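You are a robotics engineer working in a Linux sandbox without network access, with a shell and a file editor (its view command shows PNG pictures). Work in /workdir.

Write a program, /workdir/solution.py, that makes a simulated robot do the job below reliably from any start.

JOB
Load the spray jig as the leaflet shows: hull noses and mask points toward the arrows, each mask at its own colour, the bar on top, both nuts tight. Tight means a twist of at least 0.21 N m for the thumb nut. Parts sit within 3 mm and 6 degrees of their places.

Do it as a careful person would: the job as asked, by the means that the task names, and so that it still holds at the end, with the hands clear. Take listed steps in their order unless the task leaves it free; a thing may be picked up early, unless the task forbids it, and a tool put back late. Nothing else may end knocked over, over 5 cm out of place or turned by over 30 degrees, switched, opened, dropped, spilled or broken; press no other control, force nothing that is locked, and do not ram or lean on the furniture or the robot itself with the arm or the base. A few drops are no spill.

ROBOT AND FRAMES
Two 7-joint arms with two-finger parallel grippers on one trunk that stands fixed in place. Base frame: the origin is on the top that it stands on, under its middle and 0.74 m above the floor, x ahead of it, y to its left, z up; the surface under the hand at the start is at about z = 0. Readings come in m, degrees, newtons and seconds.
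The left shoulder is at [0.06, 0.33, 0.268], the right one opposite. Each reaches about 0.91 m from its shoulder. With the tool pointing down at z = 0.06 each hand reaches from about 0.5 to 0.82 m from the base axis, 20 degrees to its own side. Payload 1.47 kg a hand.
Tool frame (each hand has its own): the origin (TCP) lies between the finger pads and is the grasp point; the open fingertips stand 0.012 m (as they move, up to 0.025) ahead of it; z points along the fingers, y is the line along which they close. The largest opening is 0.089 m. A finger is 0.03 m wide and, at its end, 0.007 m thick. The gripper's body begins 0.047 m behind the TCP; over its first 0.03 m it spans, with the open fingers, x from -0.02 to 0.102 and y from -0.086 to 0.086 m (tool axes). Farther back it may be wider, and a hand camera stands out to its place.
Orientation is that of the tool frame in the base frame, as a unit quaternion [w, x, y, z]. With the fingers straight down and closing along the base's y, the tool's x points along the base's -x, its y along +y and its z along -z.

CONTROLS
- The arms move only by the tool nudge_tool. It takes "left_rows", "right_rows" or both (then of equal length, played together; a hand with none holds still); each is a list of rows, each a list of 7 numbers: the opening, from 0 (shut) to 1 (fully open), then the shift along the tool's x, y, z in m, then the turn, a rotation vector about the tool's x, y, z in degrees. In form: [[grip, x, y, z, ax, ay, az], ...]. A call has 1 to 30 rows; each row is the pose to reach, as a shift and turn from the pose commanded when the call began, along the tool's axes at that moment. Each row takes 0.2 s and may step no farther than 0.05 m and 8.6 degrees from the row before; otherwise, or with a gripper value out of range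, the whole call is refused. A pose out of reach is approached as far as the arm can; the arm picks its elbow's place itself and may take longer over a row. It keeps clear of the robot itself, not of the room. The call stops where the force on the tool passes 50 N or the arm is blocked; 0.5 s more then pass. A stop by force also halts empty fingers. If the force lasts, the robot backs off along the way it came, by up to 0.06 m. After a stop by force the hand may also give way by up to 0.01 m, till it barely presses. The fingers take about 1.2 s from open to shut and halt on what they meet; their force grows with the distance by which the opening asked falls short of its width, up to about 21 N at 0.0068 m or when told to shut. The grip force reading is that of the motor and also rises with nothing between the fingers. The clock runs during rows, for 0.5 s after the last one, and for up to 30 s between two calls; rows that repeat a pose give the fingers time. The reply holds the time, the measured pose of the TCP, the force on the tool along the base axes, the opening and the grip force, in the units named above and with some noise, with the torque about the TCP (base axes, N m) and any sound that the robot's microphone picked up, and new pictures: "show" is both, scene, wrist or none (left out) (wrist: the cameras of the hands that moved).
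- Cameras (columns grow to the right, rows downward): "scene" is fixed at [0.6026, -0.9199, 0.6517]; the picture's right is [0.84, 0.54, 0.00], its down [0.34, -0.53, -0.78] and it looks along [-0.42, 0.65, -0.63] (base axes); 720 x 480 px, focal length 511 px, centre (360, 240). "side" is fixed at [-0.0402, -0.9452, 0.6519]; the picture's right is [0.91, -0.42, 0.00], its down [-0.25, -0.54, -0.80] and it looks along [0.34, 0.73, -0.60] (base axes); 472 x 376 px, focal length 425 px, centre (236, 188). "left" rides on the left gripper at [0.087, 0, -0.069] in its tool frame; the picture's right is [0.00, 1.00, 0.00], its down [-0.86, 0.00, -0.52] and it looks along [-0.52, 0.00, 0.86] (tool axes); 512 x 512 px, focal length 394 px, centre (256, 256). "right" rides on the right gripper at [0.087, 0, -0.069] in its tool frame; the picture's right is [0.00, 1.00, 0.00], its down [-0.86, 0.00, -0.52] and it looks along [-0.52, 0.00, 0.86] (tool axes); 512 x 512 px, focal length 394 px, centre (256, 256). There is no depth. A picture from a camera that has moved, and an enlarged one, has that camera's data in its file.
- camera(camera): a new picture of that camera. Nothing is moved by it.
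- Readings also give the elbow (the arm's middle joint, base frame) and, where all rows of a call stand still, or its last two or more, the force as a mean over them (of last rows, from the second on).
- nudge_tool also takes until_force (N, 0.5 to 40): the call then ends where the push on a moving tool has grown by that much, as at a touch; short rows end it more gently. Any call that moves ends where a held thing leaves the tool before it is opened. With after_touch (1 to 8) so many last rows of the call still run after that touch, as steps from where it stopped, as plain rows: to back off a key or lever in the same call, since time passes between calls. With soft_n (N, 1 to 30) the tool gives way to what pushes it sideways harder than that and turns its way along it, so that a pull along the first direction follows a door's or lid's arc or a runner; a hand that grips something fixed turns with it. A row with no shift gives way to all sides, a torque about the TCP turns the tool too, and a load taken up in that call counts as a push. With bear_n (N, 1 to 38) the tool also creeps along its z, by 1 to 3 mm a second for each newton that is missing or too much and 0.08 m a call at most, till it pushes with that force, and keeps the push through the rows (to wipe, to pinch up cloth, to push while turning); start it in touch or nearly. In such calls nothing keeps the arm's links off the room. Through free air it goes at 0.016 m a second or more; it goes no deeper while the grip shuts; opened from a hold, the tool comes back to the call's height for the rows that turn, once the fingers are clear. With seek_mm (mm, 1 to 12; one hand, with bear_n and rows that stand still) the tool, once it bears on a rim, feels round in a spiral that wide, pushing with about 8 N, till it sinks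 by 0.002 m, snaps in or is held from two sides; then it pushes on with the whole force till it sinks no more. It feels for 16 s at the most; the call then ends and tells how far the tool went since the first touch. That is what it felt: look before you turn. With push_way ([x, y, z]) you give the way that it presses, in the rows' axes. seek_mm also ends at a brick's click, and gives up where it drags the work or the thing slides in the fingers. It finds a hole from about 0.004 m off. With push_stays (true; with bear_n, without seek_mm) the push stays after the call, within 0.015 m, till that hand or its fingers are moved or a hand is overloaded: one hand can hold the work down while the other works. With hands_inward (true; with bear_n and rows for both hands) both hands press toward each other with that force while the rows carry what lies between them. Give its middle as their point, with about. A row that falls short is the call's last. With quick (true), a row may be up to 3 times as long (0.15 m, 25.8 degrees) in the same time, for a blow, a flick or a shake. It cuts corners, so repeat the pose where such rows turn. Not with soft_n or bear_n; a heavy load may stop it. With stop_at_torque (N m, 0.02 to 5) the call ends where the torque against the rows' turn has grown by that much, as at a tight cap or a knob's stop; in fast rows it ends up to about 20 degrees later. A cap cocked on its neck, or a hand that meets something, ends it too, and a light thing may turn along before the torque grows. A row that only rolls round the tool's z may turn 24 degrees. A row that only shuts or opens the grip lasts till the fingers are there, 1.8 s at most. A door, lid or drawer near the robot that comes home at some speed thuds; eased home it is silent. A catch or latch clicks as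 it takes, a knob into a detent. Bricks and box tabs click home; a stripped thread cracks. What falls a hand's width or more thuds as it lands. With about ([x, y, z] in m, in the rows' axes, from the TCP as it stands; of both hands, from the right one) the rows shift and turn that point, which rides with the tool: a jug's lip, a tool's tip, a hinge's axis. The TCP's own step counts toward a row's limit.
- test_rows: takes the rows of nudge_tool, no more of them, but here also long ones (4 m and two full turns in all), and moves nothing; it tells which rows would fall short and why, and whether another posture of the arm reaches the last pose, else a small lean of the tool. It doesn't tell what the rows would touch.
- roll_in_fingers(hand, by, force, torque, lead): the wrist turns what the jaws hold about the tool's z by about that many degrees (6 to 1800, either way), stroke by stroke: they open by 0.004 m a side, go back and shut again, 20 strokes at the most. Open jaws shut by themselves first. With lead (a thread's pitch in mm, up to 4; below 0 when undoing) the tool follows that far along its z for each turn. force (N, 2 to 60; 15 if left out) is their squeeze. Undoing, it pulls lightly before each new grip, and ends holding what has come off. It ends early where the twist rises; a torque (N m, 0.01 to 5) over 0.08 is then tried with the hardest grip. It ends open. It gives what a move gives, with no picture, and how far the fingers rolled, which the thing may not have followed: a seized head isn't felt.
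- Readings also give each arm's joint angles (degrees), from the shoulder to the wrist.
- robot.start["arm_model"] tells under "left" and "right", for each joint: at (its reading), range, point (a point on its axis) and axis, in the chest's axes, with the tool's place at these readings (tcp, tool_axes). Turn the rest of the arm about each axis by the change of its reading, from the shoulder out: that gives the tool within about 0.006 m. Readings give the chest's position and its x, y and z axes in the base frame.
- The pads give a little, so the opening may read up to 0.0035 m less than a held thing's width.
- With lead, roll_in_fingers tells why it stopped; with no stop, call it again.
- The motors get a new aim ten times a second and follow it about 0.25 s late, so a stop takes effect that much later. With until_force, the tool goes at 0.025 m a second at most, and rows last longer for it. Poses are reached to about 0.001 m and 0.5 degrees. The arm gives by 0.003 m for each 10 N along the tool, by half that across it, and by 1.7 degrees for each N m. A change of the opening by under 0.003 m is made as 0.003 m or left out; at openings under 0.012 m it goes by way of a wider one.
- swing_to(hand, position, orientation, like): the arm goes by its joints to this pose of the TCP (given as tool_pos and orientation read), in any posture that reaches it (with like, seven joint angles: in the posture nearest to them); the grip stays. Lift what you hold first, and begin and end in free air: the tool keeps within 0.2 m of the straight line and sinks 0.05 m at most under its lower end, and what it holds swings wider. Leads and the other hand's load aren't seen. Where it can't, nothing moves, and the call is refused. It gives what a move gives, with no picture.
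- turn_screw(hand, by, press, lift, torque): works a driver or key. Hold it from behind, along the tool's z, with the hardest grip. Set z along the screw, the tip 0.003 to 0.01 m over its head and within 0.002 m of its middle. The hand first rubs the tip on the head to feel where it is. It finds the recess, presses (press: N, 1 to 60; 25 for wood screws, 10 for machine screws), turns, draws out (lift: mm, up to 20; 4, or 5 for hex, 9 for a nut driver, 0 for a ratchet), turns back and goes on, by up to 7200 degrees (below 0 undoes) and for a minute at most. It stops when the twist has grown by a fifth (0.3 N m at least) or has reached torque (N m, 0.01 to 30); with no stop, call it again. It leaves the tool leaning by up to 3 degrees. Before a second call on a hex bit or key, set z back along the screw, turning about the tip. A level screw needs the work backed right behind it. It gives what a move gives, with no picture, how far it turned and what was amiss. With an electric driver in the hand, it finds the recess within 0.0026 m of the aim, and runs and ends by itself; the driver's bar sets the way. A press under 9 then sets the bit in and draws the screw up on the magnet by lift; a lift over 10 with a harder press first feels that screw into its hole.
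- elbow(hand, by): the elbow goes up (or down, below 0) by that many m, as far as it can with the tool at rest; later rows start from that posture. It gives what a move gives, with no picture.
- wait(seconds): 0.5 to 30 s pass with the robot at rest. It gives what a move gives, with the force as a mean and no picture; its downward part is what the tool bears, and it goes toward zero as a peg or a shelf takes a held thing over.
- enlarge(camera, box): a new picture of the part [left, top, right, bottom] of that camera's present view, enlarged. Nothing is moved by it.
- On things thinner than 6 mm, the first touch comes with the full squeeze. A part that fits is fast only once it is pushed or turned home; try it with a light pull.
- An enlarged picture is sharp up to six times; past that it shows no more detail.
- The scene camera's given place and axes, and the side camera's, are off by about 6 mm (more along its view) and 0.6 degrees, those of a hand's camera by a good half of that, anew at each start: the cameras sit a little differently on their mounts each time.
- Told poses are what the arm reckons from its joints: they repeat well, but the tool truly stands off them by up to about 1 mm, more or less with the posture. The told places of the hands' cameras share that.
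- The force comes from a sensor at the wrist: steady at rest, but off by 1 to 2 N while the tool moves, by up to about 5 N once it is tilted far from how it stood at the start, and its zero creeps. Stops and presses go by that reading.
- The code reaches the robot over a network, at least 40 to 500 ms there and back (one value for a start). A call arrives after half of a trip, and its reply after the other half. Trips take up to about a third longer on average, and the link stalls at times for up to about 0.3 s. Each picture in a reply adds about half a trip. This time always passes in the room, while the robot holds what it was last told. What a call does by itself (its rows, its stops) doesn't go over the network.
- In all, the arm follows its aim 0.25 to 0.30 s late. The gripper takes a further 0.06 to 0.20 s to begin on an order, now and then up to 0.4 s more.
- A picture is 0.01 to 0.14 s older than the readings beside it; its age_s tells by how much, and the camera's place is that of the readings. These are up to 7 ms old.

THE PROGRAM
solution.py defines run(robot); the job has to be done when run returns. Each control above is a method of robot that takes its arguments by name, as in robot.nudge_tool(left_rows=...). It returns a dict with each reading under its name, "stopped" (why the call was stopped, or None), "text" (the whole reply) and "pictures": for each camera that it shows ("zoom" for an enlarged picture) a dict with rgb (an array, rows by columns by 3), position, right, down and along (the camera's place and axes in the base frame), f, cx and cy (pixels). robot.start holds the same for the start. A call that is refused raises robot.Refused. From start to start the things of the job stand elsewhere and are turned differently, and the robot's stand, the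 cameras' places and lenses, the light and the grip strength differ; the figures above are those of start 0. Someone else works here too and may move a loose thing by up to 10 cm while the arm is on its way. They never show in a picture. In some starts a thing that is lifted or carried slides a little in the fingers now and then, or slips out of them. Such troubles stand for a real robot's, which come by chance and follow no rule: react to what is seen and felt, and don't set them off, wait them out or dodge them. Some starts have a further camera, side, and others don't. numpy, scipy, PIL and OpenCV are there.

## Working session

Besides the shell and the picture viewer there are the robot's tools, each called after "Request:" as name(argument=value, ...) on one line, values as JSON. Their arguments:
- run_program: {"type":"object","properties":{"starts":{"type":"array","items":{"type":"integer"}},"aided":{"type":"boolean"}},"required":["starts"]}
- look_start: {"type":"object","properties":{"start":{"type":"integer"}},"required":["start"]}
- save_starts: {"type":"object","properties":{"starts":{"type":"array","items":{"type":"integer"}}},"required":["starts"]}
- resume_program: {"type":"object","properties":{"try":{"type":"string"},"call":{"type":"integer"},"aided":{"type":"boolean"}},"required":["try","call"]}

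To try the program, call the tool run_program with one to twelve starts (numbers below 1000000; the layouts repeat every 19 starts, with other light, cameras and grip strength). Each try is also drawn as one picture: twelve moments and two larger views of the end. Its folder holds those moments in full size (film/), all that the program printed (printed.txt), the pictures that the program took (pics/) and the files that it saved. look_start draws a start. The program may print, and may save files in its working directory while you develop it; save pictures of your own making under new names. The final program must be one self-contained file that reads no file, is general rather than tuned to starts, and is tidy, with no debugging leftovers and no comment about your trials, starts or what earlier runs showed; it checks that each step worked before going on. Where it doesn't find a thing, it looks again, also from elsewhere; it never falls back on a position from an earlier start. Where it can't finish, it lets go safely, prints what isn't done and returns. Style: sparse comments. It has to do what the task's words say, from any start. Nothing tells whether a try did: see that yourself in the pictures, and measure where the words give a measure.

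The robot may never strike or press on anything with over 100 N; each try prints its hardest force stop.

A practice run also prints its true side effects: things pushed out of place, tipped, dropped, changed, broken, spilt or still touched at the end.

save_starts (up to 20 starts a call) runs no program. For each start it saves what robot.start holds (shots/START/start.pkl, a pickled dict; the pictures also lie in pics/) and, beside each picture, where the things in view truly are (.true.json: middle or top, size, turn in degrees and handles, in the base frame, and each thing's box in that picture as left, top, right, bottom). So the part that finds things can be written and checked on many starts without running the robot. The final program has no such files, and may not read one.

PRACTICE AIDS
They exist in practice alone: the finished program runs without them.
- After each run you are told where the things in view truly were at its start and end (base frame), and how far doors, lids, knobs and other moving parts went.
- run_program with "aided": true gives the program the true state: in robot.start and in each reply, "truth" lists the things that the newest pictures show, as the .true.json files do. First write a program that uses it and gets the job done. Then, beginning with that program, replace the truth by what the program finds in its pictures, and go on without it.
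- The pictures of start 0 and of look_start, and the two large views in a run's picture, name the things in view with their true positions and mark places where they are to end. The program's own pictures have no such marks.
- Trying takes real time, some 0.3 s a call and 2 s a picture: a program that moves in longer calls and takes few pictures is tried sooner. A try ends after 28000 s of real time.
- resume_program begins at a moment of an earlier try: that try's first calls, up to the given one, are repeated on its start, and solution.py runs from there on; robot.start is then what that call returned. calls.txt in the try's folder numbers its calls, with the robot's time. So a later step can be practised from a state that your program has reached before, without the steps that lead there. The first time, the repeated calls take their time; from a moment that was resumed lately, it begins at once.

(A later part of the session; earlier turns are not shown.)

```bash
cd /workdir; cat src/20_vision.py src/28_room.py
```

```text
# ---------------------------------------------------------------- pictures

MOUNT = frame((0.0866, 0, -0.0692), ry(-31.1 * DEG) @ rz(90 * DEG))
ANY = (-9, 9)

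# Ranges of log red/green, log blue/green and log brightness, each relative to the table top.
COLOURS = {
    "sand": ((0.01, 0.145), (-0.30, -0.075), (-1.1, 9)),
    "gold": ((-0.02, 0.38), (-9, -0.28), ANY),
    "red": ((0.42, 9), ANY, ANY),
    "green": ((-9, -0.15), ANY, ANY),
    "brown": ((0.14, 0.42), (-0.42, 0.05), ANY),
    "white": ((-0.1, 0.06), (-0.12, 0.2), (-0.55, 9)),
    "steel": ((-0.16, -0.027), (-0.03, 0.3), (-0.7, 9)),
    "paper": ((-0.06, 0.03), (0.028, 0.16), (-0.55, 9)),
    "dark": (ANY, ANY, (-9, -0.8)),
}


def blurred(image, sigma):
    return cv2.GaussianBlur(image, (0, 0), sigma)


def sample(image, pixels):
    at = (pixels.reshape(len(pixels), -1, 2) - 0.5).astype(np.float32)
    return cv2.remap(image, at[..., 0], at[..., 1], cv2.INTER_LINEAR).reshape(pixels.shape[:-1] + image.shape[2:])


class Eye:
    """A hand's camera: how far it truly sits off its told place, and its colour cast."""

    def __init__(self):
        self.error = np.eye(4)
        self.cast = None


class View:
    """One picture; shown marks the pixels that nothing is known to cover."""

    def __init__(self, eye, picture, tcp, opening):
        axes = Rotation.from_matrix(np.array([picture["right"], picture["down"], picture["along"]]).T).as_matrix()
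        self.eye, self.tool = eye, frame(tcp, axes @ MOUNT[:3, :3].T)
        self.told = self.tool @ MOUNT
        self.rgb = picture["rgb"].astype(np.float32)
        self.f, self.centre = picture["f"], np.array([picture["cx"], picture["cy"]])
        log = np.log(self.rgb + 6)
        self.tones = np.dstack([log[..., 0] - log[..., 1], log[..., 2] - log[..., 1], log.mean(2)])
        self.tones[..., 2] -= np.percentile(self.tones[..., 2], 72)
        self.shown = np.pad(np.ones(np.subtract(log.shape[:2], 6), np.float32), 3)
        self.hide_fingers(opening)
        if eye.cast is None:
            self.learn_cast()

    @property
    def camera(self):
        return self.told @ self.eye.error

    def pixels(self, points):
        local = carry(inv(self.camera), points)
        return np.clip(local[..., :2] / np.maximum(local[..., 2:], MM) * self.f + self.centre, -3e4, 3e4)

    def scale(self, point):
        """Pixels to the metre at a point."""
        return self.f / max(0.05, carry(inv(self.camera), point)[2])

    def without(self, outlines):
        """This view with what lies within the outlines left out."""
        view = copy(self)
        view.shown = self.shown.copy()
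        for points in outlines:
            corners = cv2.convexHull(self.pixels(points).astype(np.int32))
            cv2.fillConvexPoly(view.shown, corners, 0)
            cv2.polylines(view.shown, [corners], True, 0, 6)
        return view

    def hide_fingers(self, opening):
        near = np.zeros(self.shown.shape, np.uint8)
        for *at, radius in hand_balls(opening)[FINGERS]:
            at = carry(self.tool, at)
            cv2.circle(near, self.pixels(at).astype(int).tolist(), int((radius + 0.009) * self.scale(at)), 1, -1)
        red, blue, light = blurred(self.tones, 1.5).transpose(2, 0, 1)
        dark = near & (light < -0.75) & (np.abs(red) < 0.17) & (blue > -0.27)
        dark = cv2.morphologyEx(dark, cv2.MORPH_OPEN, np.ones((5, 5), np.uint8))
        _, labels = cv2.connectedComponents(dark)
        fingers = np.isin(labels, np.r_[labels[-1], labels[:, 0], labels[:, -1]]) & (dark > 0)
        self.shown[cv2.dilate(fingers.astype(np.uint8), np.ones((9, 9), np.uint8)) > 0] = 0

    def learn_cast(self):
        """Takes the camera's colour cast from the table top below it."""
        y = self.camera[1, 3]
        pixels = self.pixels(floor_grid(np.linspace(0.15, 0.5, 40), np.linspace(y - 0.14, y + 0.14, 40), 0.0))
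        tones = sample(blurred(self.tones, 1.5), pixels)[sample(self.shown, pixels) > 0.9][::3, :2]
        alike = np.linalg.norm(tones[:, None] - tones, axis=2) < 0.025
        self.eye.cast = np.median(tones[alike[alike.sum(1).argmax()]], axis=0)

    def likeness(self, colour, sigma):
        """For each pixel, from -1 where it is not of that colour to 1 where it is."""
        if colour == "rough":
            grain = np.abs(blurred(self.tones[..., 2], 0.5) - blurred(self.tones[..., 2], 2.5))
            return np.clip(blurred(grain, sigma) / 0.05, 0, 1)
        tones = blurred(self.tones, sigma) - np.r_[self.eye.cast, 0]
        low, high = np.array(COLOURS[colour]).T
        inside = np.minimum(tones - low, high - tones) / (0.02, 0.025, 0.15)
        return np.clip(inside.min(2), -1, 1).astype(np.float32)


def floor_grid(xs, ys, z):
    return np.stack([*np.meshgrid(xs, ys, indexing="ij"), np.full((len(xs), len(ys)), z)], -1)


def mosaic(views, images, points):
    """Values at points, mostly from the view that looks straightest at them, and how well they are seen."""
    total, weights, seen = 0, 1e-20, 0
    for view, image in zip(views, images):
        pixels = view.pixels(points)
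        shown = sample(view.shown, pixels)
        weight = shown * (1 + (((pixels - view.centre) / view.f) ** 2).sum(-1)) ** -16
        total, weights, seen = total + weight * sample(image, pixels), weights + weight, np.maximum(seen, shown)
    return (total / weights).astype(np.float32), seen


def table_edge(views, axis, run, band):
    """The first dark seam across the table along run, or the end of what is in sight."""
    points = floor_grid(run, band, 0.0) if axis == 0 else floor_grid(band, run, 0.0).swapaxes(0, 1)
    light, seen = mosaic(views, [view.tones[..., 2] for view in views], points)
    depth = np.minimum(light[:-12], light[12:]) - light[6:-6]
    seen = (seen[:-12] > 0.9) & (seen[12:] > 0.9)
    end = run[0]
    for at, dips, usable in zip(run[6:], depth, seen):
        if usable.sum() > 6:
            end = at
            if np.mean(dips[usable] > 0.12) > 0.5:
                break
    return end


def search(views, kind, low, high, z=0.0, count=1, turns=None):
    """The best places for a thing between the corners low and high, with scores up to 1."""
    cell = kind.cell
    radius = max(np.hypot(*points[:, :2].T).max() for _, _, points in kind.spots)
    pad = int(radius / cell) + 2
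    xs, ys = (np.arange(a - pad * cell, b + pad * cell, cell) for a, b in zip(low, high))
    middle = np.r_[xs.mean(), ys.mean(), z]
    images, maps, probes = {}, {}, []
    for colour, weight, points in kind.spots:
        if colour not in images:
            images[colour] = [v.likeness(colour, max(0.8, 0.5 * cell * v.scale(middle))) for v in views]
        for x, y, height in points:
            if (colour, height) not in maps:
                maps[colour, height] = np.multiply(*mosaic(views, images[colour], floor_grid(xs, ys, z + height)))
            probes.append((maps[colour, height], complex(x, y) / cell, weight / len(points)))
    first, last = turns or (0, kind.period)
    best = np.full((len(xs) - 2 * pad, len(ys) - 2 * pad), -1, np.float32)
    yaws = np.zeros_like(best)
    for yaw in np.arange(first, last, 1.5 * cell / radius):
        score = np.zeros_like(best)
        for image, at, weight in probes:
            at *= np.exp(1j * yaw)
            i, j = pad + round(at.real), pad + round(at.imag)
            cv2.scaleAdd(image[i:i + score.shape[0], j:j + score.shape[1]], weight, score, score)
        yaws[score > best] = yaw
        best = np.maximum(best, score)
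    found = []
    for _ in range(count):
        i, j = np.unravel_index(blurred(best, 0.7).argmax(), best.shape)
        found.append((float(best[i, j]), flat(xs[i + pad], ys[j + pad], yaws[i, j], z)))
        cv2.circle(best, (int(j), int(i)), int(kind.spacing / cell), -1, -1)
    return found


@dataclass
class Fit:
    """A measured pose, the share of its edges that were seen there, and its covariance in its own axes."""
    pose: np.ndarray
    support: float
    spread: np.ndarray


def edges_seen(view, edges, pose, reach):
    """Looks across each edge for the step in colour; gives the edge's points, normals and pixels."""
    profile, along, outward, tint = edges
    world, each = carry(pose, profile), np.arange(len(profile))
    pixels = view.pixels(world)
    tangent, away = (view.pixels(world[:, 0] + 1e-4 * v @ pose[:3, :3].T) - pixels[:, 0] for v in (along, outward))
    tangent = unit(tangent)
    normal = tangent[:, ::-1] * (1, -1)
    normal *= np.sign((away * normal).sum(1, keepdims=True))
    outermost = (pixels * normal[:, None]).sum(2).argmax(1)
    points, pixels = profile[each, outermost], pixels[each, outermost]
    steps = np.arange(-reach - 1.5, reach + 1.6, 0.5)
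    lines = pixels[:, None] + steps[:, None] * normal[:, None]
    colours = np.mean([sample(view.rgb, lines + k * tangent[:, None]) for k in (-1.5, 0, 1.5)], axis=0)
    change, steps = colours[:, :-4] - colours[:, 4:], steps[2:-2]
    sharpness = np.where(tint.any(1, keepdims=True), (change * unit(tint)[:, None]).sum(2),
                         np.linalg.norm(change, axis=2))
    peak = (sharpness * np.exp(-0.5 * (steps / reach) ** 2))[:, 1:-1].argmax(1) + 1
    a, b, c = (sharpness[each, peak + k] for k in (-1, 0, 1))
    offset = steps[peak] + 0.5 * np.clip(0.5 * (a - c) / np.minimum(a - 2 * b + c, -1e-6), -1, 1)
    found = pixels + offset[:, None] * normal
    shown = np.minimum(sample(view.shown, pixels), sample(view.shown, found)) > 0.9
    clear = shown & (b > 6)
    return points[clear], normal[clear], found[clear], shown.sum()


def leeway(across, up, tilt, yaw):
    """How far a guess may be off, from mm and degrees."""
    return np.array([across * MM, across * MM, up * MM, tilt * DEG, tilt * DEG, yaw * DEG])


def fit(view, edges, guess, freedom, reach=0.004):
    """Fits a thing's edges to a picture."""
    pose, prior, scale = guess, np.diag(freedom ** -2), view.scale(guess[:3, 3])
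    support, information = 0.0, prior
    for width in np.geomspace(max(3.0, reach * scale), 2.0, 6):
        points, normal, found, shown = edges_seen(view, edges, pose, width)
        if len(points) < 12:
            return Fit(guess, 0.0, np.linalg.inv(prior))
        for _ in range(5):
            placed = inv(view.camera) @ pose
            local = carry(placed, points)
            ray, zoom = local[:, :2] / local[:, 2:], view.f / local[:, 2]
            miss = ((ray * view.f + view.centre - found) * normal).sum(1)
            slope = np.c_[normal, -(normal * ray).sum(1)] * zoom[:, None] @ placed[:3, :3]
            slope = np.c_[slope, np.cross(points, slope)]
            noise = np.hypot(0.4, 0.15 * MM * zoom)
            weight = 1 / (1 + (miss / np.maximum(noise, width / 4)) ** 2) ** 2 / (2 * noise) ** 2
            information = slope.T @ (slope * weight[:, None]) + prior
            pull = slope.T @ (miss * weight) + prior @ six_of(inv(guess) @ pose)
            pose = pose @ small(-np.linalg.solve(information, pull))
        support = np.sum(np.abs(miss) < 1.5 * noise + 0.3) / shown
    return Fit(pose, support, np.linalg.inv(information))


def toward(view, pose, dz):
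    """The pose that looks much the same in the view but lies higher by dz."""
    ray = view.camera[:3, 3] - pose[:3, 3]
    return frame(ray * dz / ray[2]) @ pose


def best_fit(view, edges, guesses, freedom, reach=0.004):
    """The best fit from several guesses; a later one has to be clearly better."""
    best = Fit(None, -1.0, None)
    for guess in guesses:
        seen = fit(view, edges, guess, freedom, reach)
        if seen.support > best.support + 0.04:
            best = seen
        if best.support > 0.88:
            break
    return best


def calibrate(views, kind, places):
    """Finds the camera's true mount from views of one thing from several sides; gives the thing's pose."""
    eye, x = views[0].eye, np.r_[np.zeros(6), places[0][:2, 3], yaw_of(places[0])]
    for reach, needed in ((0.008, 1), (0.006, 2), (0.003, 3)):
        fits = [best_fit(view, kind.edges, [toward(view, place, dz) for dz in (0, 0.008, -0.008)],
                         leeway(4, 4, 1, 2), reach) for view, place in zip(views, places)]
        seen = [(view.told, inv(view.camera) @ f.pose,
                 np.linalg.cholesky(np.linalg.inv(f.spread + np.diag(leeway(0.4, 0.4, 0.15, 0.15) ** 2))).T)
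                for view, f in zip(views, fits) if f.support > 0.6]
        if len(seen) < needed:
            raise Trouble(f"the {kind.name} wasn't seen well enough")

        def misses(x):
            return np.concatenate([weight @ six_of(inv(told @ small(x[:6]) @ local) @ flat(*x[6:]))
                                   for told, local, weight in seen] + [x[:6] / leeway(4, 4, 0.4, 0.4)])

        x = least_squares(misses, x, loss="soft_l1", f_scale=2, x_scale=MM).x
        eye.error, places = small(x[:6]), [flat(*x[6:])] * len(views)
    return places[0]

# ---------------------------------------------------------------- the room

def box(place, corners):
    low, high = corners.min(0), corners.max(0)
    return place @ frame((low + high) / 2), (high - low) / 2


class Room:
    """The table's edges and the tall things on it. Until it is surveyed, all but its near part is barred."""

    def __init__(self):
        self.back, self.left, self.right = 0.64, 0.485, -0.6
        self.leaflet = None
        self.jars = []

    def survey(self, views):
        score, place = search(views, LEAFLET, (0.3, -0.4), (0.7, 0.4), turns=(-0.5, 0.5))[0]
        if score < 0.5:
            raise Trouble("the leaflet isn't in sight")
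        view = max(views, key=lambda v: v.shown.mean() - abs(v.camera[1, 3] - place[1, 3]))
        self.leaflet = fit(view, LEAFLET.edges, place, leeway(6, 0.1, 0.01, 2), 0.012).pose
        views = [view.without(self.screen()) for view in views]
        run, along = np.arange(0.3, 0.95, 2 * MM), np.arange(0.1, 0.6, 0.005)
        self.left, self.right = table_edge(views, 1, run + 0.1, along), table_edge(views, 1, -run - 0.1, along)
        self.back = table_edge(views, 0, run + 0.28, np.arange(-0.8, self.left - 0.02, 0.005))
        self.jars = [place for score, place in search(views, JAR, *self.bounds(0.15), count=5) if score > 0.5]

    def screen(self, margin=0.0):
        """The leaflet's outline, less a margin at its foot."""
        return [carry(self.leaflet, np.maximum(LEAFLET.corners, (margin, -1, 0)))]

    def open_at(self, point):
        """Whether a loose thing could lie there."""
        low, high = self.bounds()
        x, y, _ = carry(inv(self.leaflet), point)
        return np.all(low < point[:2]) and np.all(point[:2] < high) and not (0.01 < x < 0.19 and abs(y) < 0.21)

    def bounds(self, near=-0.04):
        return np.array([near, self.right]), np.array([self.back, self.left])

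    def tall(self):
        far = np.array([2, 2, 2.0])
        boxes = [(flat(self.back + 2, 0), far), (flat(0, self.left + 2), far),
                 (flat(0, self.right - 2.15), far * (1, 1, 0.14))]
        if self.leaflet is None:
            return boxes + [(flat(2.42, 0), far * (1, 1, 0.135))]
        card = self.leaflet @ frame(axes=ry(LEAN))
        return boxes + [box(card, grid((-6, 10), (-216, 216), 0, 312)),
                        box(self.leaflet, grid((100, 193), (-150, 150), 0, 150)),
                        *(box(jar, JAR.corners) for jar in self.jars)]
```

```bash
cd /workdir; cat src/25_things.py src/30_rig.py
```

```text
# ---------------------------------------------------------------- the things, in mm

# Steps in colour from outside an edge to inside it; CHANGE stands for any step.
CHANGE, BRIGHT, DARK, GOLD, RED = (0, 0, 0), (1, 1, 1), (-1, -1, -1), (1, 1, -2.2), (1, -1, -0.3)


def edge(a, b, count, tint=CHANGE, profile=((0, 0),), margin=0.1):
    """Samples of an edge with the thing on its left; profile lists (out, up) steps that may form the skyline."""
    a, b = np.array(a, float), np.array(b, float)
    along = unit(b - a)
    outward = unit(np.array([along[1], -along[0], 0]))
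    points = a + np.linspace(margin, 1 - margin, count)[:, None] * (b - a)
    points = np.stack([points + outward * out + (0, 0, up) for out, up in (profile * 3)[:3]], 1)
    return [(points * MM, *(np.tile(v, (count, 1)) for v in (along, outward, tint)))]


def outline(corners, z, counts, *args, **keys):
    sides = zip(corners, corners[1:] + corners[:1], counts)
    return [e for a, b, count in sides if count for e in edge((*a, z), (*b, z), count, *args, **keys)]


def rim(x, radius, z, count, *args):
    corners = (circle(radius / np.cos(np.pi / count), count, 0)[:, :2] / MM + (x, 0)).tolist()
    return outline(corners, z, [1] * count, *args, margin=0.5)


def joined(edges):
    return [np.concatenate(column) for column in zip(*edges)]


def placed(place, edges):
    profile, along, outward, tint = edges
    return [carry(place, profile), along @ place[:3, :3].T, outward @ place[:3, :3].T, tint]


def oblong(x0, x1, y0, y1):
    return [(x0, y0), (x1, y0), (x1, y1), (x0, y1)]


def grid(xs, ys, *zs):
    return np.array([(x, y, z) for x in xs for y in ys for z in zs], float) * MM


def circle(radius, count, z):
    angles = np.arange(count) * 2 * np.pi / count
    return np.c_[radius * np.cos(angles), radius * np.sin(angles), np.full(count, z)] * MM


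def border(x0, x1, half, z, nx, ny):
    return np.vstack([grid(np.linspace(x0, x1, nx + 2)[1:-1], (-half, half), z),
                      grid((x0, x1), np.linspace(-half, half, ny + 2)[1:-1], z)])


@dataclass(eq=False)
class Kind:
    """How a thing looks: colours at spots, for finding it, and edges, for measuring it."""
    name: str
    spots: list
    edges: list
    corners: np.ndarray
    spacing: float
    cell: float = 2 * MM
    period: float = 2 * np.pi

    @property
    def colour(self):
        return self.spots[0][0]

    @property
    def round(self):
        return self.period < 1

    def leeway(self, across, up, tilt, yaw):
        return leeway(across, up, tilt, 0.01 if self.round else yaw)


NESTS = (-90, 0, 90)
STUD = 148


def jig_edges():
    edges = outline(oblong(-72.5, 82.7, -163.7, 163.7), 14.2, (16, 32, 16, 32), CHANGE,
                    ((0, 0), (1, -1.5), (1, -14)), 0.04)
    for y in NESTS:
        for s in (-1, 1):
            for corners in (((59, 8.9), (69.3, 8.9), (69.3, 22), (59, 22)), ((69.3, 22), (82, 0), (82, 22))):
                corners = [(cx, y + s * cy) for cx, cy in corners][::s]
                edges += outline(corners, 14.2, [3] * len(corners), DARK, margin=0.25)
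            for x in (25, -36):
                corners = oblong(x - 5, x + 5, y + s * 28, y + s * 30)[::s]
                edges += outline(corners, 21.7, (0, 1, 3, 1) if s > 0 else (3, 1, 0, 1), BRIGHT, margin=0.3)
        edges += outline(oblong(50.5, 53, y - 14, y + 14), 24.7, (1, 4, 1, 0), BRIGHT, margin=0.3)
        edges += outline(oblong(-61, -58.5, y - 22, y + 22), 22.6, (1, 0, 1, 6), BRIGHT, margin=0.3)
    return joined(edges)


def hull_edges():
    side = dict(profile=((0, 0), (0, -13.5)))
    return joined(rim(0, 10.6, 21.3, 32, DARK) + edge((-50, -24.8, 19.5), (35, -24.8, 19.5), 16, **side)
                  + edge((35, 24.8, 19.5), (-50, 24.8, 19.5), 16, **side) + edge((48, -15, 13.5), (48, 15, 13.5), 6))


def flank_edges():
    track = [(-45.5, -4.5), (-43.5, -7), (-34, -11), (34, -11), (43.5, -7), (45.5, -4.5)]
    edges = (outline(track, 48.2, (3, 7, 14, 7, 3, 0), DARK, ((0, 0), (0, -46.7)), 0.15)
             + edge((28, 9, 49.7), (-28, 9, 49.7), 14, CHANGE, ((0, 0), (2, -6), (1, -49))))
    for x in np.linspace(-32, 32, 6):
        wheel = [(x - 4.9, -4.5), (x - 2.8, -8.9), (x + 2.8, -8.9), (x + 4.9, -4.5)]
        edges += outline(wheel, 48, (1, 0, 1, 0), BRIGHT, margin=0.5)
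    return joined(edges)


def belly_edges():
    edges = []
    for s in (-1, 1):
        edges += edge((34 * s, 23.9 * s, 22.5), (-34 * s, 23.9 * s, 22.5), 14, DARK)
        edges += edge((-34 * s, 16.6 * s, 22.5), (34 * s, 16.6 * s, 22.5), 14, DARK, ((0, 0), (0, -3.5)))
        edges += outline(oblong(-44.5, 44.5, s * 16.6, s * 23.9)[::s], 15, (0, 3, 0, 3), DARK,
                         ((0, 0), (-2, 3.5), (0, -3)), 0.25)
    return joined(edges)


def mask_edges(z, rails):
    side = ((0, 0), (0, rails))
    return (edge((-58, 28.6, z), (-58, -28.6, z), 12, GOLD) + edge((38, -28.6, z), (38, 28.6, z), 12)
            + edge((-48, -28.6, z), (30, -28.6, z), 14, GOLD, side)
            + edge((30, 28.6, z), (-48, 28.6, z), 14, GOLD, side)
            + outline([(38, -28.6), (58, -3), (58, 3), (38, 28.6)], z, (5, 0, 5, 0)))


def on_card(ys, ups):
    return grid((0,), ys, *ups) @ ry(LEAN).T


LEAN = 30 * DEG
LEAFLET = Kind(
    "leaflet",
    [("paper", 0.25, on_card(np.linspace(-190, 190, 9), (14,))),
     ("paper", 0.25, on_card((-200, 200), (30, 90, 150, 210))),
     ("paper", -0.25, on_card(np.linspace(-190, 190, 9), (-8,))),
     ("paper", -0.25, on_card((-220, 220), (30, 90, 150, 210)))],
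    joined(outline([(0, 210), (0, -210)], 3, (30, 0)) + edge((0, -210, 3), (153, -210, 265), 20)
           + edge((153, -210, 265), (153, 210, 265), 30) + edge((153, 210, 265), (0, 210, 3), 20)),
    np.vstack([on_card((-210, 210), (0, 306)), grid((193,), (-210, 210), 0)]), 0.2, 4 * MM)
JAR = Kind("jar", [("dark", 0.5, circle(18, 8, 72)), ("dark", -0.5, circle(36, 12, 72))],
           [], grid((-28, 28), (-28, 28), 0, 72), 0.05, 3 * MM, 0.01)
JIG = Kind(
    "jig",
    [("steel", 0.35, border(-64, 52, 156, 14, 4, 10)), ("steel", -0.35, border(-84, 94, 175, 7, 5, 10)),
     ("steel", -0.15, grid((66,), [y + d for y in NESTS for d in (-15, 0, 15)], 14)),
     ("steel", 0.15, grid((-48,), [y + d for y in NESTS for d in (-15, 0, 15)], 14))],
    jig_edges(), grid((-74, 84), (-165, 165), 0, 25), 0.2, 4 * MM)
HULL = Kind(
    "hull",
    [("sand", 0.35, grid((-46, -32, -18, 18, 30, 41), (-18, 0, 18), 20)), ("dark", 0.25, circle(6, 6, 21)),
     ("sand", -0.3, border(-63, 56, 33, 10, 6, 3)),
     ("rough", 0.15, grid((-48, -44, -40), (-12, -6, 0, 6, 12), 20)),
     ("rough", -0.15, grid((32, 36, 40), (-12, -6, 0, 6, 12), 20))],
    hull_edges(), grid((-56, 48), (-25, 25), 0, 22), 0.045)
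MASKS = {colour: Kind(
    f"{colour} mask",
    [("gold", 0.3, border(-53, 33, 23, 11, 5, 4)), ("gold", -0.25, border(-66, 45, 37, 6, 5, 4)),
     (colour, 0.2, grid((44,), (-10, 0, 10), 11)), (colour, 0.25, circle(5, 6, 29))],
    joined(mask_edges(11, -11) + rim(0, 8.85, 28.3, 20, CHANGE, ((0, 0), (0, -17.3)))),
    grid((-58, 58), (-29, 29), 0, 12), 0.05) for colour in ("green", "brown", "white")}
MASKS_ON_KNOB = {colour: Kind(
    f"upturned {colour} mask",
    [("gold", 0.3, border(-53, 33, 23, 19, 5, 4)), ("gold", -0.25, border(-66, 45, 38, 20, 5, 4)),
     (colour, 0.25, grid((44,), (-10, 0, 10), 19)), ("gold", 0.2, circle(5, 6, 26))],
    joined(mask_edges(18.5, 10.3) + rim(0, 8, 26.5, 16)), grid((-58, 58), (-29, 29), 0, 29), 0.05) for colour in MASKS}
BAR = Kind(
    "bar",
    [("red", 0.4, grid(np.linspace(-130, 130, 8), (-6, 6), 12)), ("red", 0.1, grid((-159, 159), (-6, 6), 12)),
     ("red", -0.4, grid(np.linspace(-150, 150, 8), (-21, 21), 6)), ("red", -0.1, grid((-173, 173), (-6, 6), 6))],
    joined(outline(oblong(-165, 165, -12, 12), 12, (50, 5, 50, 5), RED, ((0, 0), (0, -12)), 0.1)
           + rim(STUD, 4.9, 12, 16, (-1, 0, 0)) + rim(-STUD, 4.9, 12, 16, (-1, 0, 0))),
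    grid((-165, 165), (-12, 12), 0, 12), 0.1, 3 * MM, np.pi)
NUT = Kind(
    "nut", [("gold", 0.5, circle(10, 8, 15)), ("gold", -0.5, circle(24, 12, 7))],
    joined(rim(0, 14.75, 15, 25) + rim(0, 14.75, 15, 23, CHANGE, ((0, 0), (0, -10)))
           + rim(0, 4.15, 15, 24, (-1, -1, 0))),
    grid((-15, 15), (-15, 15), 0, 15), 0.028, 1.5 * MM, 0.01)
HULL_ON_SIDE = Kind(
    "hull on its side",
    [("sand", 0.4, grid(np.linspace(-44, 44, 7), (1, 5), 50)), ("dark", 0.25, grid(np.linspace(-26, 26, 5), (-9,), 48)),
     ("dark", 0.1, grid((-39, 39), (-7.5,), 48)), ("sand", -0.1, grid((-56, 56), (-2, 4), 50)),
     ("sand", -0.15, border(-66, 66, 40, 25, 4, 3))],
    flank_edges(), grid((-53, 53), (-11, 11), 0, 50), 0.045)
HULL_ON_BACK = Kind(
    "upturned hull",
    [("sand", 0.35, grid(np.linspace(-36, 36, 5), (-10, 0, 10), 20)),
     ("dark", 0.25, grid(np.linspace(-30, 30, 5), (-20, 20), 22)), ("dark", 0.15, grid((-41, 41), (-20, 20), 19)),
     ("dark", -0.1, grid((-50, 50), (-20, 20), 13)), ("dark", -0.15, border(-58, 58, 33, 10, 5, 3))],
    belly_edges(), grid((-53, 53), (-25, 25), 0, 22), 0.045, period=np.pi)
BAR_ON_EDGE = Kind(
    "bar on its edge",
    [("red", 0.4, grid(np.linspace(-130, 130, 8), (-2, 2), 24)), ("red", 0.1, grid((-159, 159), (-2, 2), 24)),
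     ("red", -0.4, grid(np.linspace(-150, 150, 8), (-21, 21), 12)), ("red", -0.1, grid((-178, 178), (-2, 2), 12))],
    joined(outline(oblong(-165, 165, -6, 6), 24, (50, 4, 50, 4), RED, ((0, 0), (0, -24)), 0.1)),
    grid((-165, 165), (-6, 6), 0, 24), 0.1, 3 * MM, np.pi)
NUT_ON_HEAD = Kind(
    "upturned nut", [("gold", 0.5, circle(12, 8, 10)), ("gold", -0.5, circle(21, 12, 5))],
    joined(rim(0, 14.75, 10, 25) + rim(0, 14.75, 10, 17, CHANGE, ((0, 0), (0, -10))) + rim(0, 8.85, 15, 14)
           + rim(0, 4.9, 15, 16, (-1, -1, 0))),
    NUT.corners, 0.028, 1.5 * MM, 0.01)
STUD_TIP = joined(rim(0, 4, 82, 24, (-1, 1, 1), ((0, 0), (0, -13.5))))
STUDS = [grid((-4, 4), (y - 4, y + 4), 0, 82) for y in (-STUD, STUD)]
FIXTURES = [grid((-73, 83), (-164, 164), 0, 14), *STUDS,
            *(grid((-10, 10), (y - 10, y + 10), 0, 56) for y in (-STUD, STUD)),
            *(grid((x - 3, x + 3), (y - 22, y + 22), 0, 24) for x in (-60, 52) for y in NESTS),
            *(grid((x - 5, x + 5), (y - 30, y + 30), 0, 21) for x in (-36, 25) for y in NESTS)]


@dataclass(eq=False)
class Handling:
    """How a part is held and put in place."""
    grips: list
    width: float
    opening: float
    release: float
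    depth: float = 0.0
    trials: np.ndarray = None
    peek: float = 0.0
    seek: float = 0.0


def grip_at(x, z, yaw, pitch=0):
    return frame((x * MM, 0, z * MM), ry(pitch * DEG)) @ fingers_down(0, 0, 0, yaw * DEG)


# Grips are tool frames in the part's frame, each with a cost; trials are the aims tried in turn, in mm.
AROUND = np.array([(0, 0), (0, 0), (1, 0), (-1, 0), (0, 0.8), (0, -0.8)])
BY_SIDES = Handling(
    [(cost + abs(pitch) / 5, grip_at(x, z + abs(pitch) / 6, yaw, pitch)) for pitch in (0, -18, 18)
     for x, z, cost in ((-14, 31.8, 0), (0, 31.8, 1), (14, 33.5, 2.5), (-30, 33.5, 3), (-14, 38, 8))
     for yaw in (0, 180)],
    0.0497, 0.062, 0.056, 0.011, 3 * AROUND)
BY_KNOB = Handling([(0.5 * (yaw % 90 > 0), grip_at(0, 39.3, yaw)) for yaw in range(0, 360, 45)],
                   0.018, 0.036, 0.03, 0.011, 2 * AROUND)
BY_MIDDLE = Handling([(0, grip_at(0, 26.5, yaw)) for yaw in (0, 180)], 0.024, 0.035, 0.034, 0.027,
                     3 * AROUND[:4], peek=0.1, seek=4)
BY_RIM = Handling([(0, grip_at(0, 27.1, yaw)) for yaw in range(0, 360, 60)], 0.0295, 0.044, 0.044, 0.008,
                  1.2 * AROUND[:4], seek=3)


@dataclass(eq=False)
class Lie:
    """A way for a part to lie; for a wrong one, the part's own frame in it and grips for a hand to take it over."""
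    kind: Kind
    handling: Handling
    upright: np.ndarray = None
    catches: list = None


def by_ends(x, z):
    return [grip_at(x, z, 0), grip_at(-x, z, 180)]


def wrong_lie(kind, grips, width, origin, roll, catches, peek=0.0):
    handling = Handling([(0, grip) for grip in grips], *np.add(width, (0, 14, 14)) * MM, peek=peek)
    return Lie(kind, handling, frame(np.multiply(origin, MM), turn_about(0, roll * DEG)), catches)


HULL_LIES = (Lie(HULL, BY_SIDES),
             wrong_lie(HULL_ON_SIDE, by_ends(20, 53), 21.5, (0, -11, 24.85), -90, by_ends(20, 33)),
             wrong_lie(HULL_ON_BACK, by_ends(20, 30), 49.7, (0, 0, 22.5), 180, by_ends(20, 33)))
MASK_LIES = {colour: (Lie(MASKS[colour], BY_KNOB),
                      wrong_lie(MASKS_ON_KNOB[colour], [grip_at(-10, 39, yaw) for yaw in (0, 180)], 57.2,
                                (0, 0, 28.8), 180, by_ends(0, 41))) for colour in MASKS}
BAR_LIES = (Lie(BAR, BY_MIDDLE),
            wrong_lie(BAR_ON_EDGE, by_ends(22, 33), 12, (0, -6, 12), -90, by_ends(22, 26.5), peek=0.09))
NUT_LIES = (Lie(NUT, BY_RIM), wrong_lie(NUT_ON_HEAD, [grip_at(0, 35.7, yaw) for yaw in range(0, 360, 60)], 18,
                                        (0, 0, 15), 180, [grip_at(0, 31.5, yaw) for yaw in range(0, 360, 30)]))


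class Part:
    """A thing to load: its pose if known, the tool's frame in it while held, its pose in the jig once in place."""

    def __init__(self, *lies):
        self.lies, self.lie = lies, lies[0]
        self.pose = self.grip = self.seat = None

    @property
    def kind(self):
        return self.lie.kind

    @property
    def handling(self):
        return self.lie.handling

    @property
    def fallen(self):
        return self.lie is not self.lies[0]

    def outline(self):
        return carry(self.pose, self.kind.corners)

    def balls(self, grip):
        """Balls that cover it, in the tool's frame."""
        low, high = self.kind.corners.min(0), self.kind.corners.max(0)
        xs, ys = (np.linspace(a + 0.009, b - 0.009, int((b - a) / 0.03) + 2) for a, b in zip(low[:2], high[:2]))
        centres = carry(inv(grip), floor_grid(xs, ys, 0.011).reshape(-1, 3))
        return np.c_[centres, np.full(len(centres), 0.013)]

# ---------------------------------------------------------------- moving the robot

PARK = np.radians([0, -25, 0, 75, 0, 100, 0])
CLEAR, FLOOR = 0.098, 0.088
LEVEL = 20 * DEG
TRAVEL = np.array([1, 1, 1, 1, 1, 1, 0.4])


def between(a, b, step, turn=8 * DEG, first=False):
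    """Frames along the straight way from a to b."""
    d = six_of(inv(a) @ b)
    n = int(max(1, np.ceil(np.linalg.norm(d[:3]) / step), np.ceil(np.linalg.norm(d[3:]) / turn)))
    return [a @ small(d * i / n) for i in range(0 if first else 1, n + 1)]


class Rig:
    """The robot, with moves that are planned clear of the room."""

    def __init__(self, robot, room):
        self.robot, self.room, self.state = robot, room, robot.start
        self.arms = {hand: Arm(robot.start, hand) for hand in HANDS}
        self.aim = {hand: self.tool(hand) for hand in HANDS}
        self.grip = dict.fromkeys(HANDS, 1.0)
        self.rng = np.random.default_rng(0)

    def call(self, name, **args):
        try:
            reply = getattr(self.robot, name)(**args)
        except self.robot.Refused as refusal:
            raise Trouble(f"{name} was refused: {refusal}") from None
        if "left_tool_pos" in reply:
            self.state = reply
        return reply

    def tool(self, hand):
        w, x, y, z = self.state[f"{hand}_orientation"]
        return frame(self.state[f"{hand}_tool_pos"], Rotation.from_quat([x, y, z, w]).as_matrix())

    def joints(self, hand):
        return np.radians(self.state[f"{hand}_joint angles"])

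    def width(self, hand):
        return self.state[f"{hand}_width"]

    def picture(self, hand):
        reply = self.call("nudge_tool", **{f"{hand}_rows": [[self.grip[hand], 0, 0, 0, 0, 0, 0]]}, show="wrist")
        return reply["pictures"][hand]

    def space(self, hand, shape=None, other_parked=False):
        other = other_hand(hand)
        balls = self.arms[other].balls(PARK if other_parked else self.joints(other), hand_balls(FULL_OPENING))
        return Space(self.arms[hand], self.room.tall(), np.vstack([TRUNK, np.concatenate(balls, 1)[0]]),
                     np.vstack([arm.column for arm in self.arms.values()]),
                     hand_balls(self.width(hand)) if shape is None else shape)

    def play(self, hand, frames, **guard):
        """Goes through frames in one call; tells why it was stopped, if it was."""
        steps = [six_of(inv(self.aim[hand]) @ f) for f in frames]
        rows = [[self.grip[hand], *map(float, d[:3]), *map(float, d[3:] / DEG)] for d in steps]
        stopped = self.call("nudge_tool", **{f"{hand}_rows": rows}, **guard)["stopped"]
        # The commanded pose isn't told, so it is tracked and drawn toward the measured one.
        miss = six_of(inv(frames[-1]) @ self.tool(hand))
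        share = 1.0 if stopped or "bear_n" in guard or np.linalg.norm(miss[:3]) > 3 * MM else 0.4
        self.aim[hand] = frames[-1] @ small(share * miss)
        return stopped

    def glide(self, hand, *targets, step=0.03, hold=1):
        """Moves through free air along straight lines."""
        frames = [self.aim[hand]]
        for target in targets:
            frames += between(frames[-1], target, step)
        frames = frames[1:] + [targets[-1]] * hold
        for part in np.array_split(np.array(frames), int(np.ceil(len(frames) / 20))):
            stopped = self.play(hand, part)
            distance, angle = apart(self.tool(hand), part[-1])
            if stopped or distance > 8 * MM or angle > 4 * DEG:
                raise Trouble(stopped or f"the {hand} hand fell short")

    def settle(self, hand, target, distance=0.6 * MM, angle=0.4 * DEG):
        for _ in range(5):
            self.glide(hand, target)
            if np.all(np.less(apart(self.tool(hand), target), (distance, angle))):
                return

    def feel(self, hand, target, force, step=0.005):
        """Creeps toward target till the tool meets something; tells how far short it stopped."""
        frames = between(self.aim[hand], target, max(step, apart(self.aim[hand], target)[0] / 28))
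        self.play(hand, frames, until_force=force)
        return self.tool(hand)[2, 3] - target[2, 3]

    def seek(self, hand, width):
        """Bears down and feels round for a hole; tells how far the tool sank."""
        before = self.tool(hand)[2, 3]
        self.play(hand, [self.aim[hand]] * 3, bear_n=8, seek_mm=width)
        return before - self.tool(hand)[2, 3]

    def jaws(self, hand, opening):
        self.grip[hand] = float(np.clip(opening / FULL_OPENING, 0, 1))
        if abs(self.width(hand) - opening) > MM:
            self.call("nudge_tool", **{f"{hand}_rows": [[self.grip[hand], 0, 0, 0, 0, 0, 0]]})
        return self.width(hand)

    def roll(self, hand, degrees, pitch, twist):
        reply = self.call("roll_in_fingers", hand=hand, by=degrees, lead=pitch, torque=twist, force=30)
        self.aim[hand], self.grip[hand] = self.tool(hand), self.width(hand) / FULL_OPENING
        return reply

    def turn_back(self, hand, target):
        """Rolls the open hand to a frame on its own axis, the way that unwinds the wrist."""
        angle = yaw_of(inv(self.aim[hand]) @ target)
        wrist = self.joints(hand)[6]
        angle = min((angle, angle - np.sign(angle) * 2 * np.pi), key=lambda a: abs(wrist + a * self.arms[hand].sense))
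        self.glide(hand, self.aim[hand] @ flat(0, 0, angle / 2), target)

    def swing(self, hand, q):
        target = self.arms[hand].tool(q)
        x, y, z, w = map(float, Rotation.from_matrix(target[:3, :3]).as_quat())
        reply = self.call("swing_to", hand=hand, position=target[:3, 3].tolist(), orientation=[w, x, y, z],
                          like=np.degrees(q).tolist())
        self.aim[hand] = self.tool(hand)
        if reply["stopped"]:
            raise Halt(reply["stopped"])

    def rise(self, hand):
        """Draws the hand straight up till it is above everything low."""
        balls = carry_balls(self.tool(hand), hand_balls(self.width(hand)))
        lack = CLEAR + 0.006 - (balls[:, 2] - balls[:, 3]).min()
        if lack > 0.004:
            self.glide(hand, raised(self.tool(hand), lack), hold=0)

    def travel(self, hand, goal, load=None, any_posture=False):
        """Takes the hand to a posture; a load, given as balls, is kept level."""
        if load is None:
            self.rise(hand)
        shape = hand_balls(self.width(hand)) if load is None else np.vstack([hand_balls(self.width(hand)), load])
        reason = f"no free way for the {hand} arm"
        for attempt in range(5):
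            there = np.all(np.less(apart(self.tool(hand), self.arms[hand].tool(goal)), (4 * MM, 2 * DEG)))
            if there and (any_posture or np.abs(goal - self.joints(hand)).max() < 3 * DEG):
                return
            path = self.space(hand, shape).route(self.joints(hand), goal, FLOOR, self.rng,
                                                 np.pi if load is None else LEVEL, direct=attempt == 0)
            if path is None:
                continue
            try:
                for a, b in zip(path, path[1:]):
                    for q in self.stages(hand, a, b):
                        self.swing(hand, q)
                        if np.abs(q - self.joints(hand)).max() > 25 * DEG:
                            raise Trouble(f"the {hand} arm took another posture")
                return
            except Halt:
                raise
            except Trouble as trouble:
                reason = str(trouble)
        raise Trouble(reason)

    def stages(self, hand, a, b):
        """Splits a straight joint move into swings that keep the tool near a straight line."""
        way = self.arms[hand].chain(np.linspace(a, b, 9))[0][-1]
        bulge = np.linalg.norm(way - np.linspace(way[0], way[-1], 9), axis=1).max()
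        if np.abs(b - a).max() < 100 * DEG and bulge < 0.12 and way[:, 2].min() > way[[0, -1], 2].min() - 0.03:
            return [b]
        return self.stages(hand, a, (a + b) / 2) + self.stages(hand, (a + b) / 2, b)

    def park(self, hand):
        self.travel(hand, PARK, any_posture=True)

    def effort(self, hand, q):
        return 0.3 * np.abs(q - self.joints(hand)) @ TRAVEL

    def reach(self, hand, targets):
        """Takes the empty hand to whichever of the tool frames is easiest."""
        q = np.vstack([self.arms[hand].postures(target, 15 * DEG) for target in targets])
        cost = self.space(hand).strain(q) + self.effort(hand, q)
        if not np.isfinite(cost).any():
            raise Trouble(f"the {hand} hand can't get there")
        self.travel(hand, q[cost.argmin()], any_posture=True)
```

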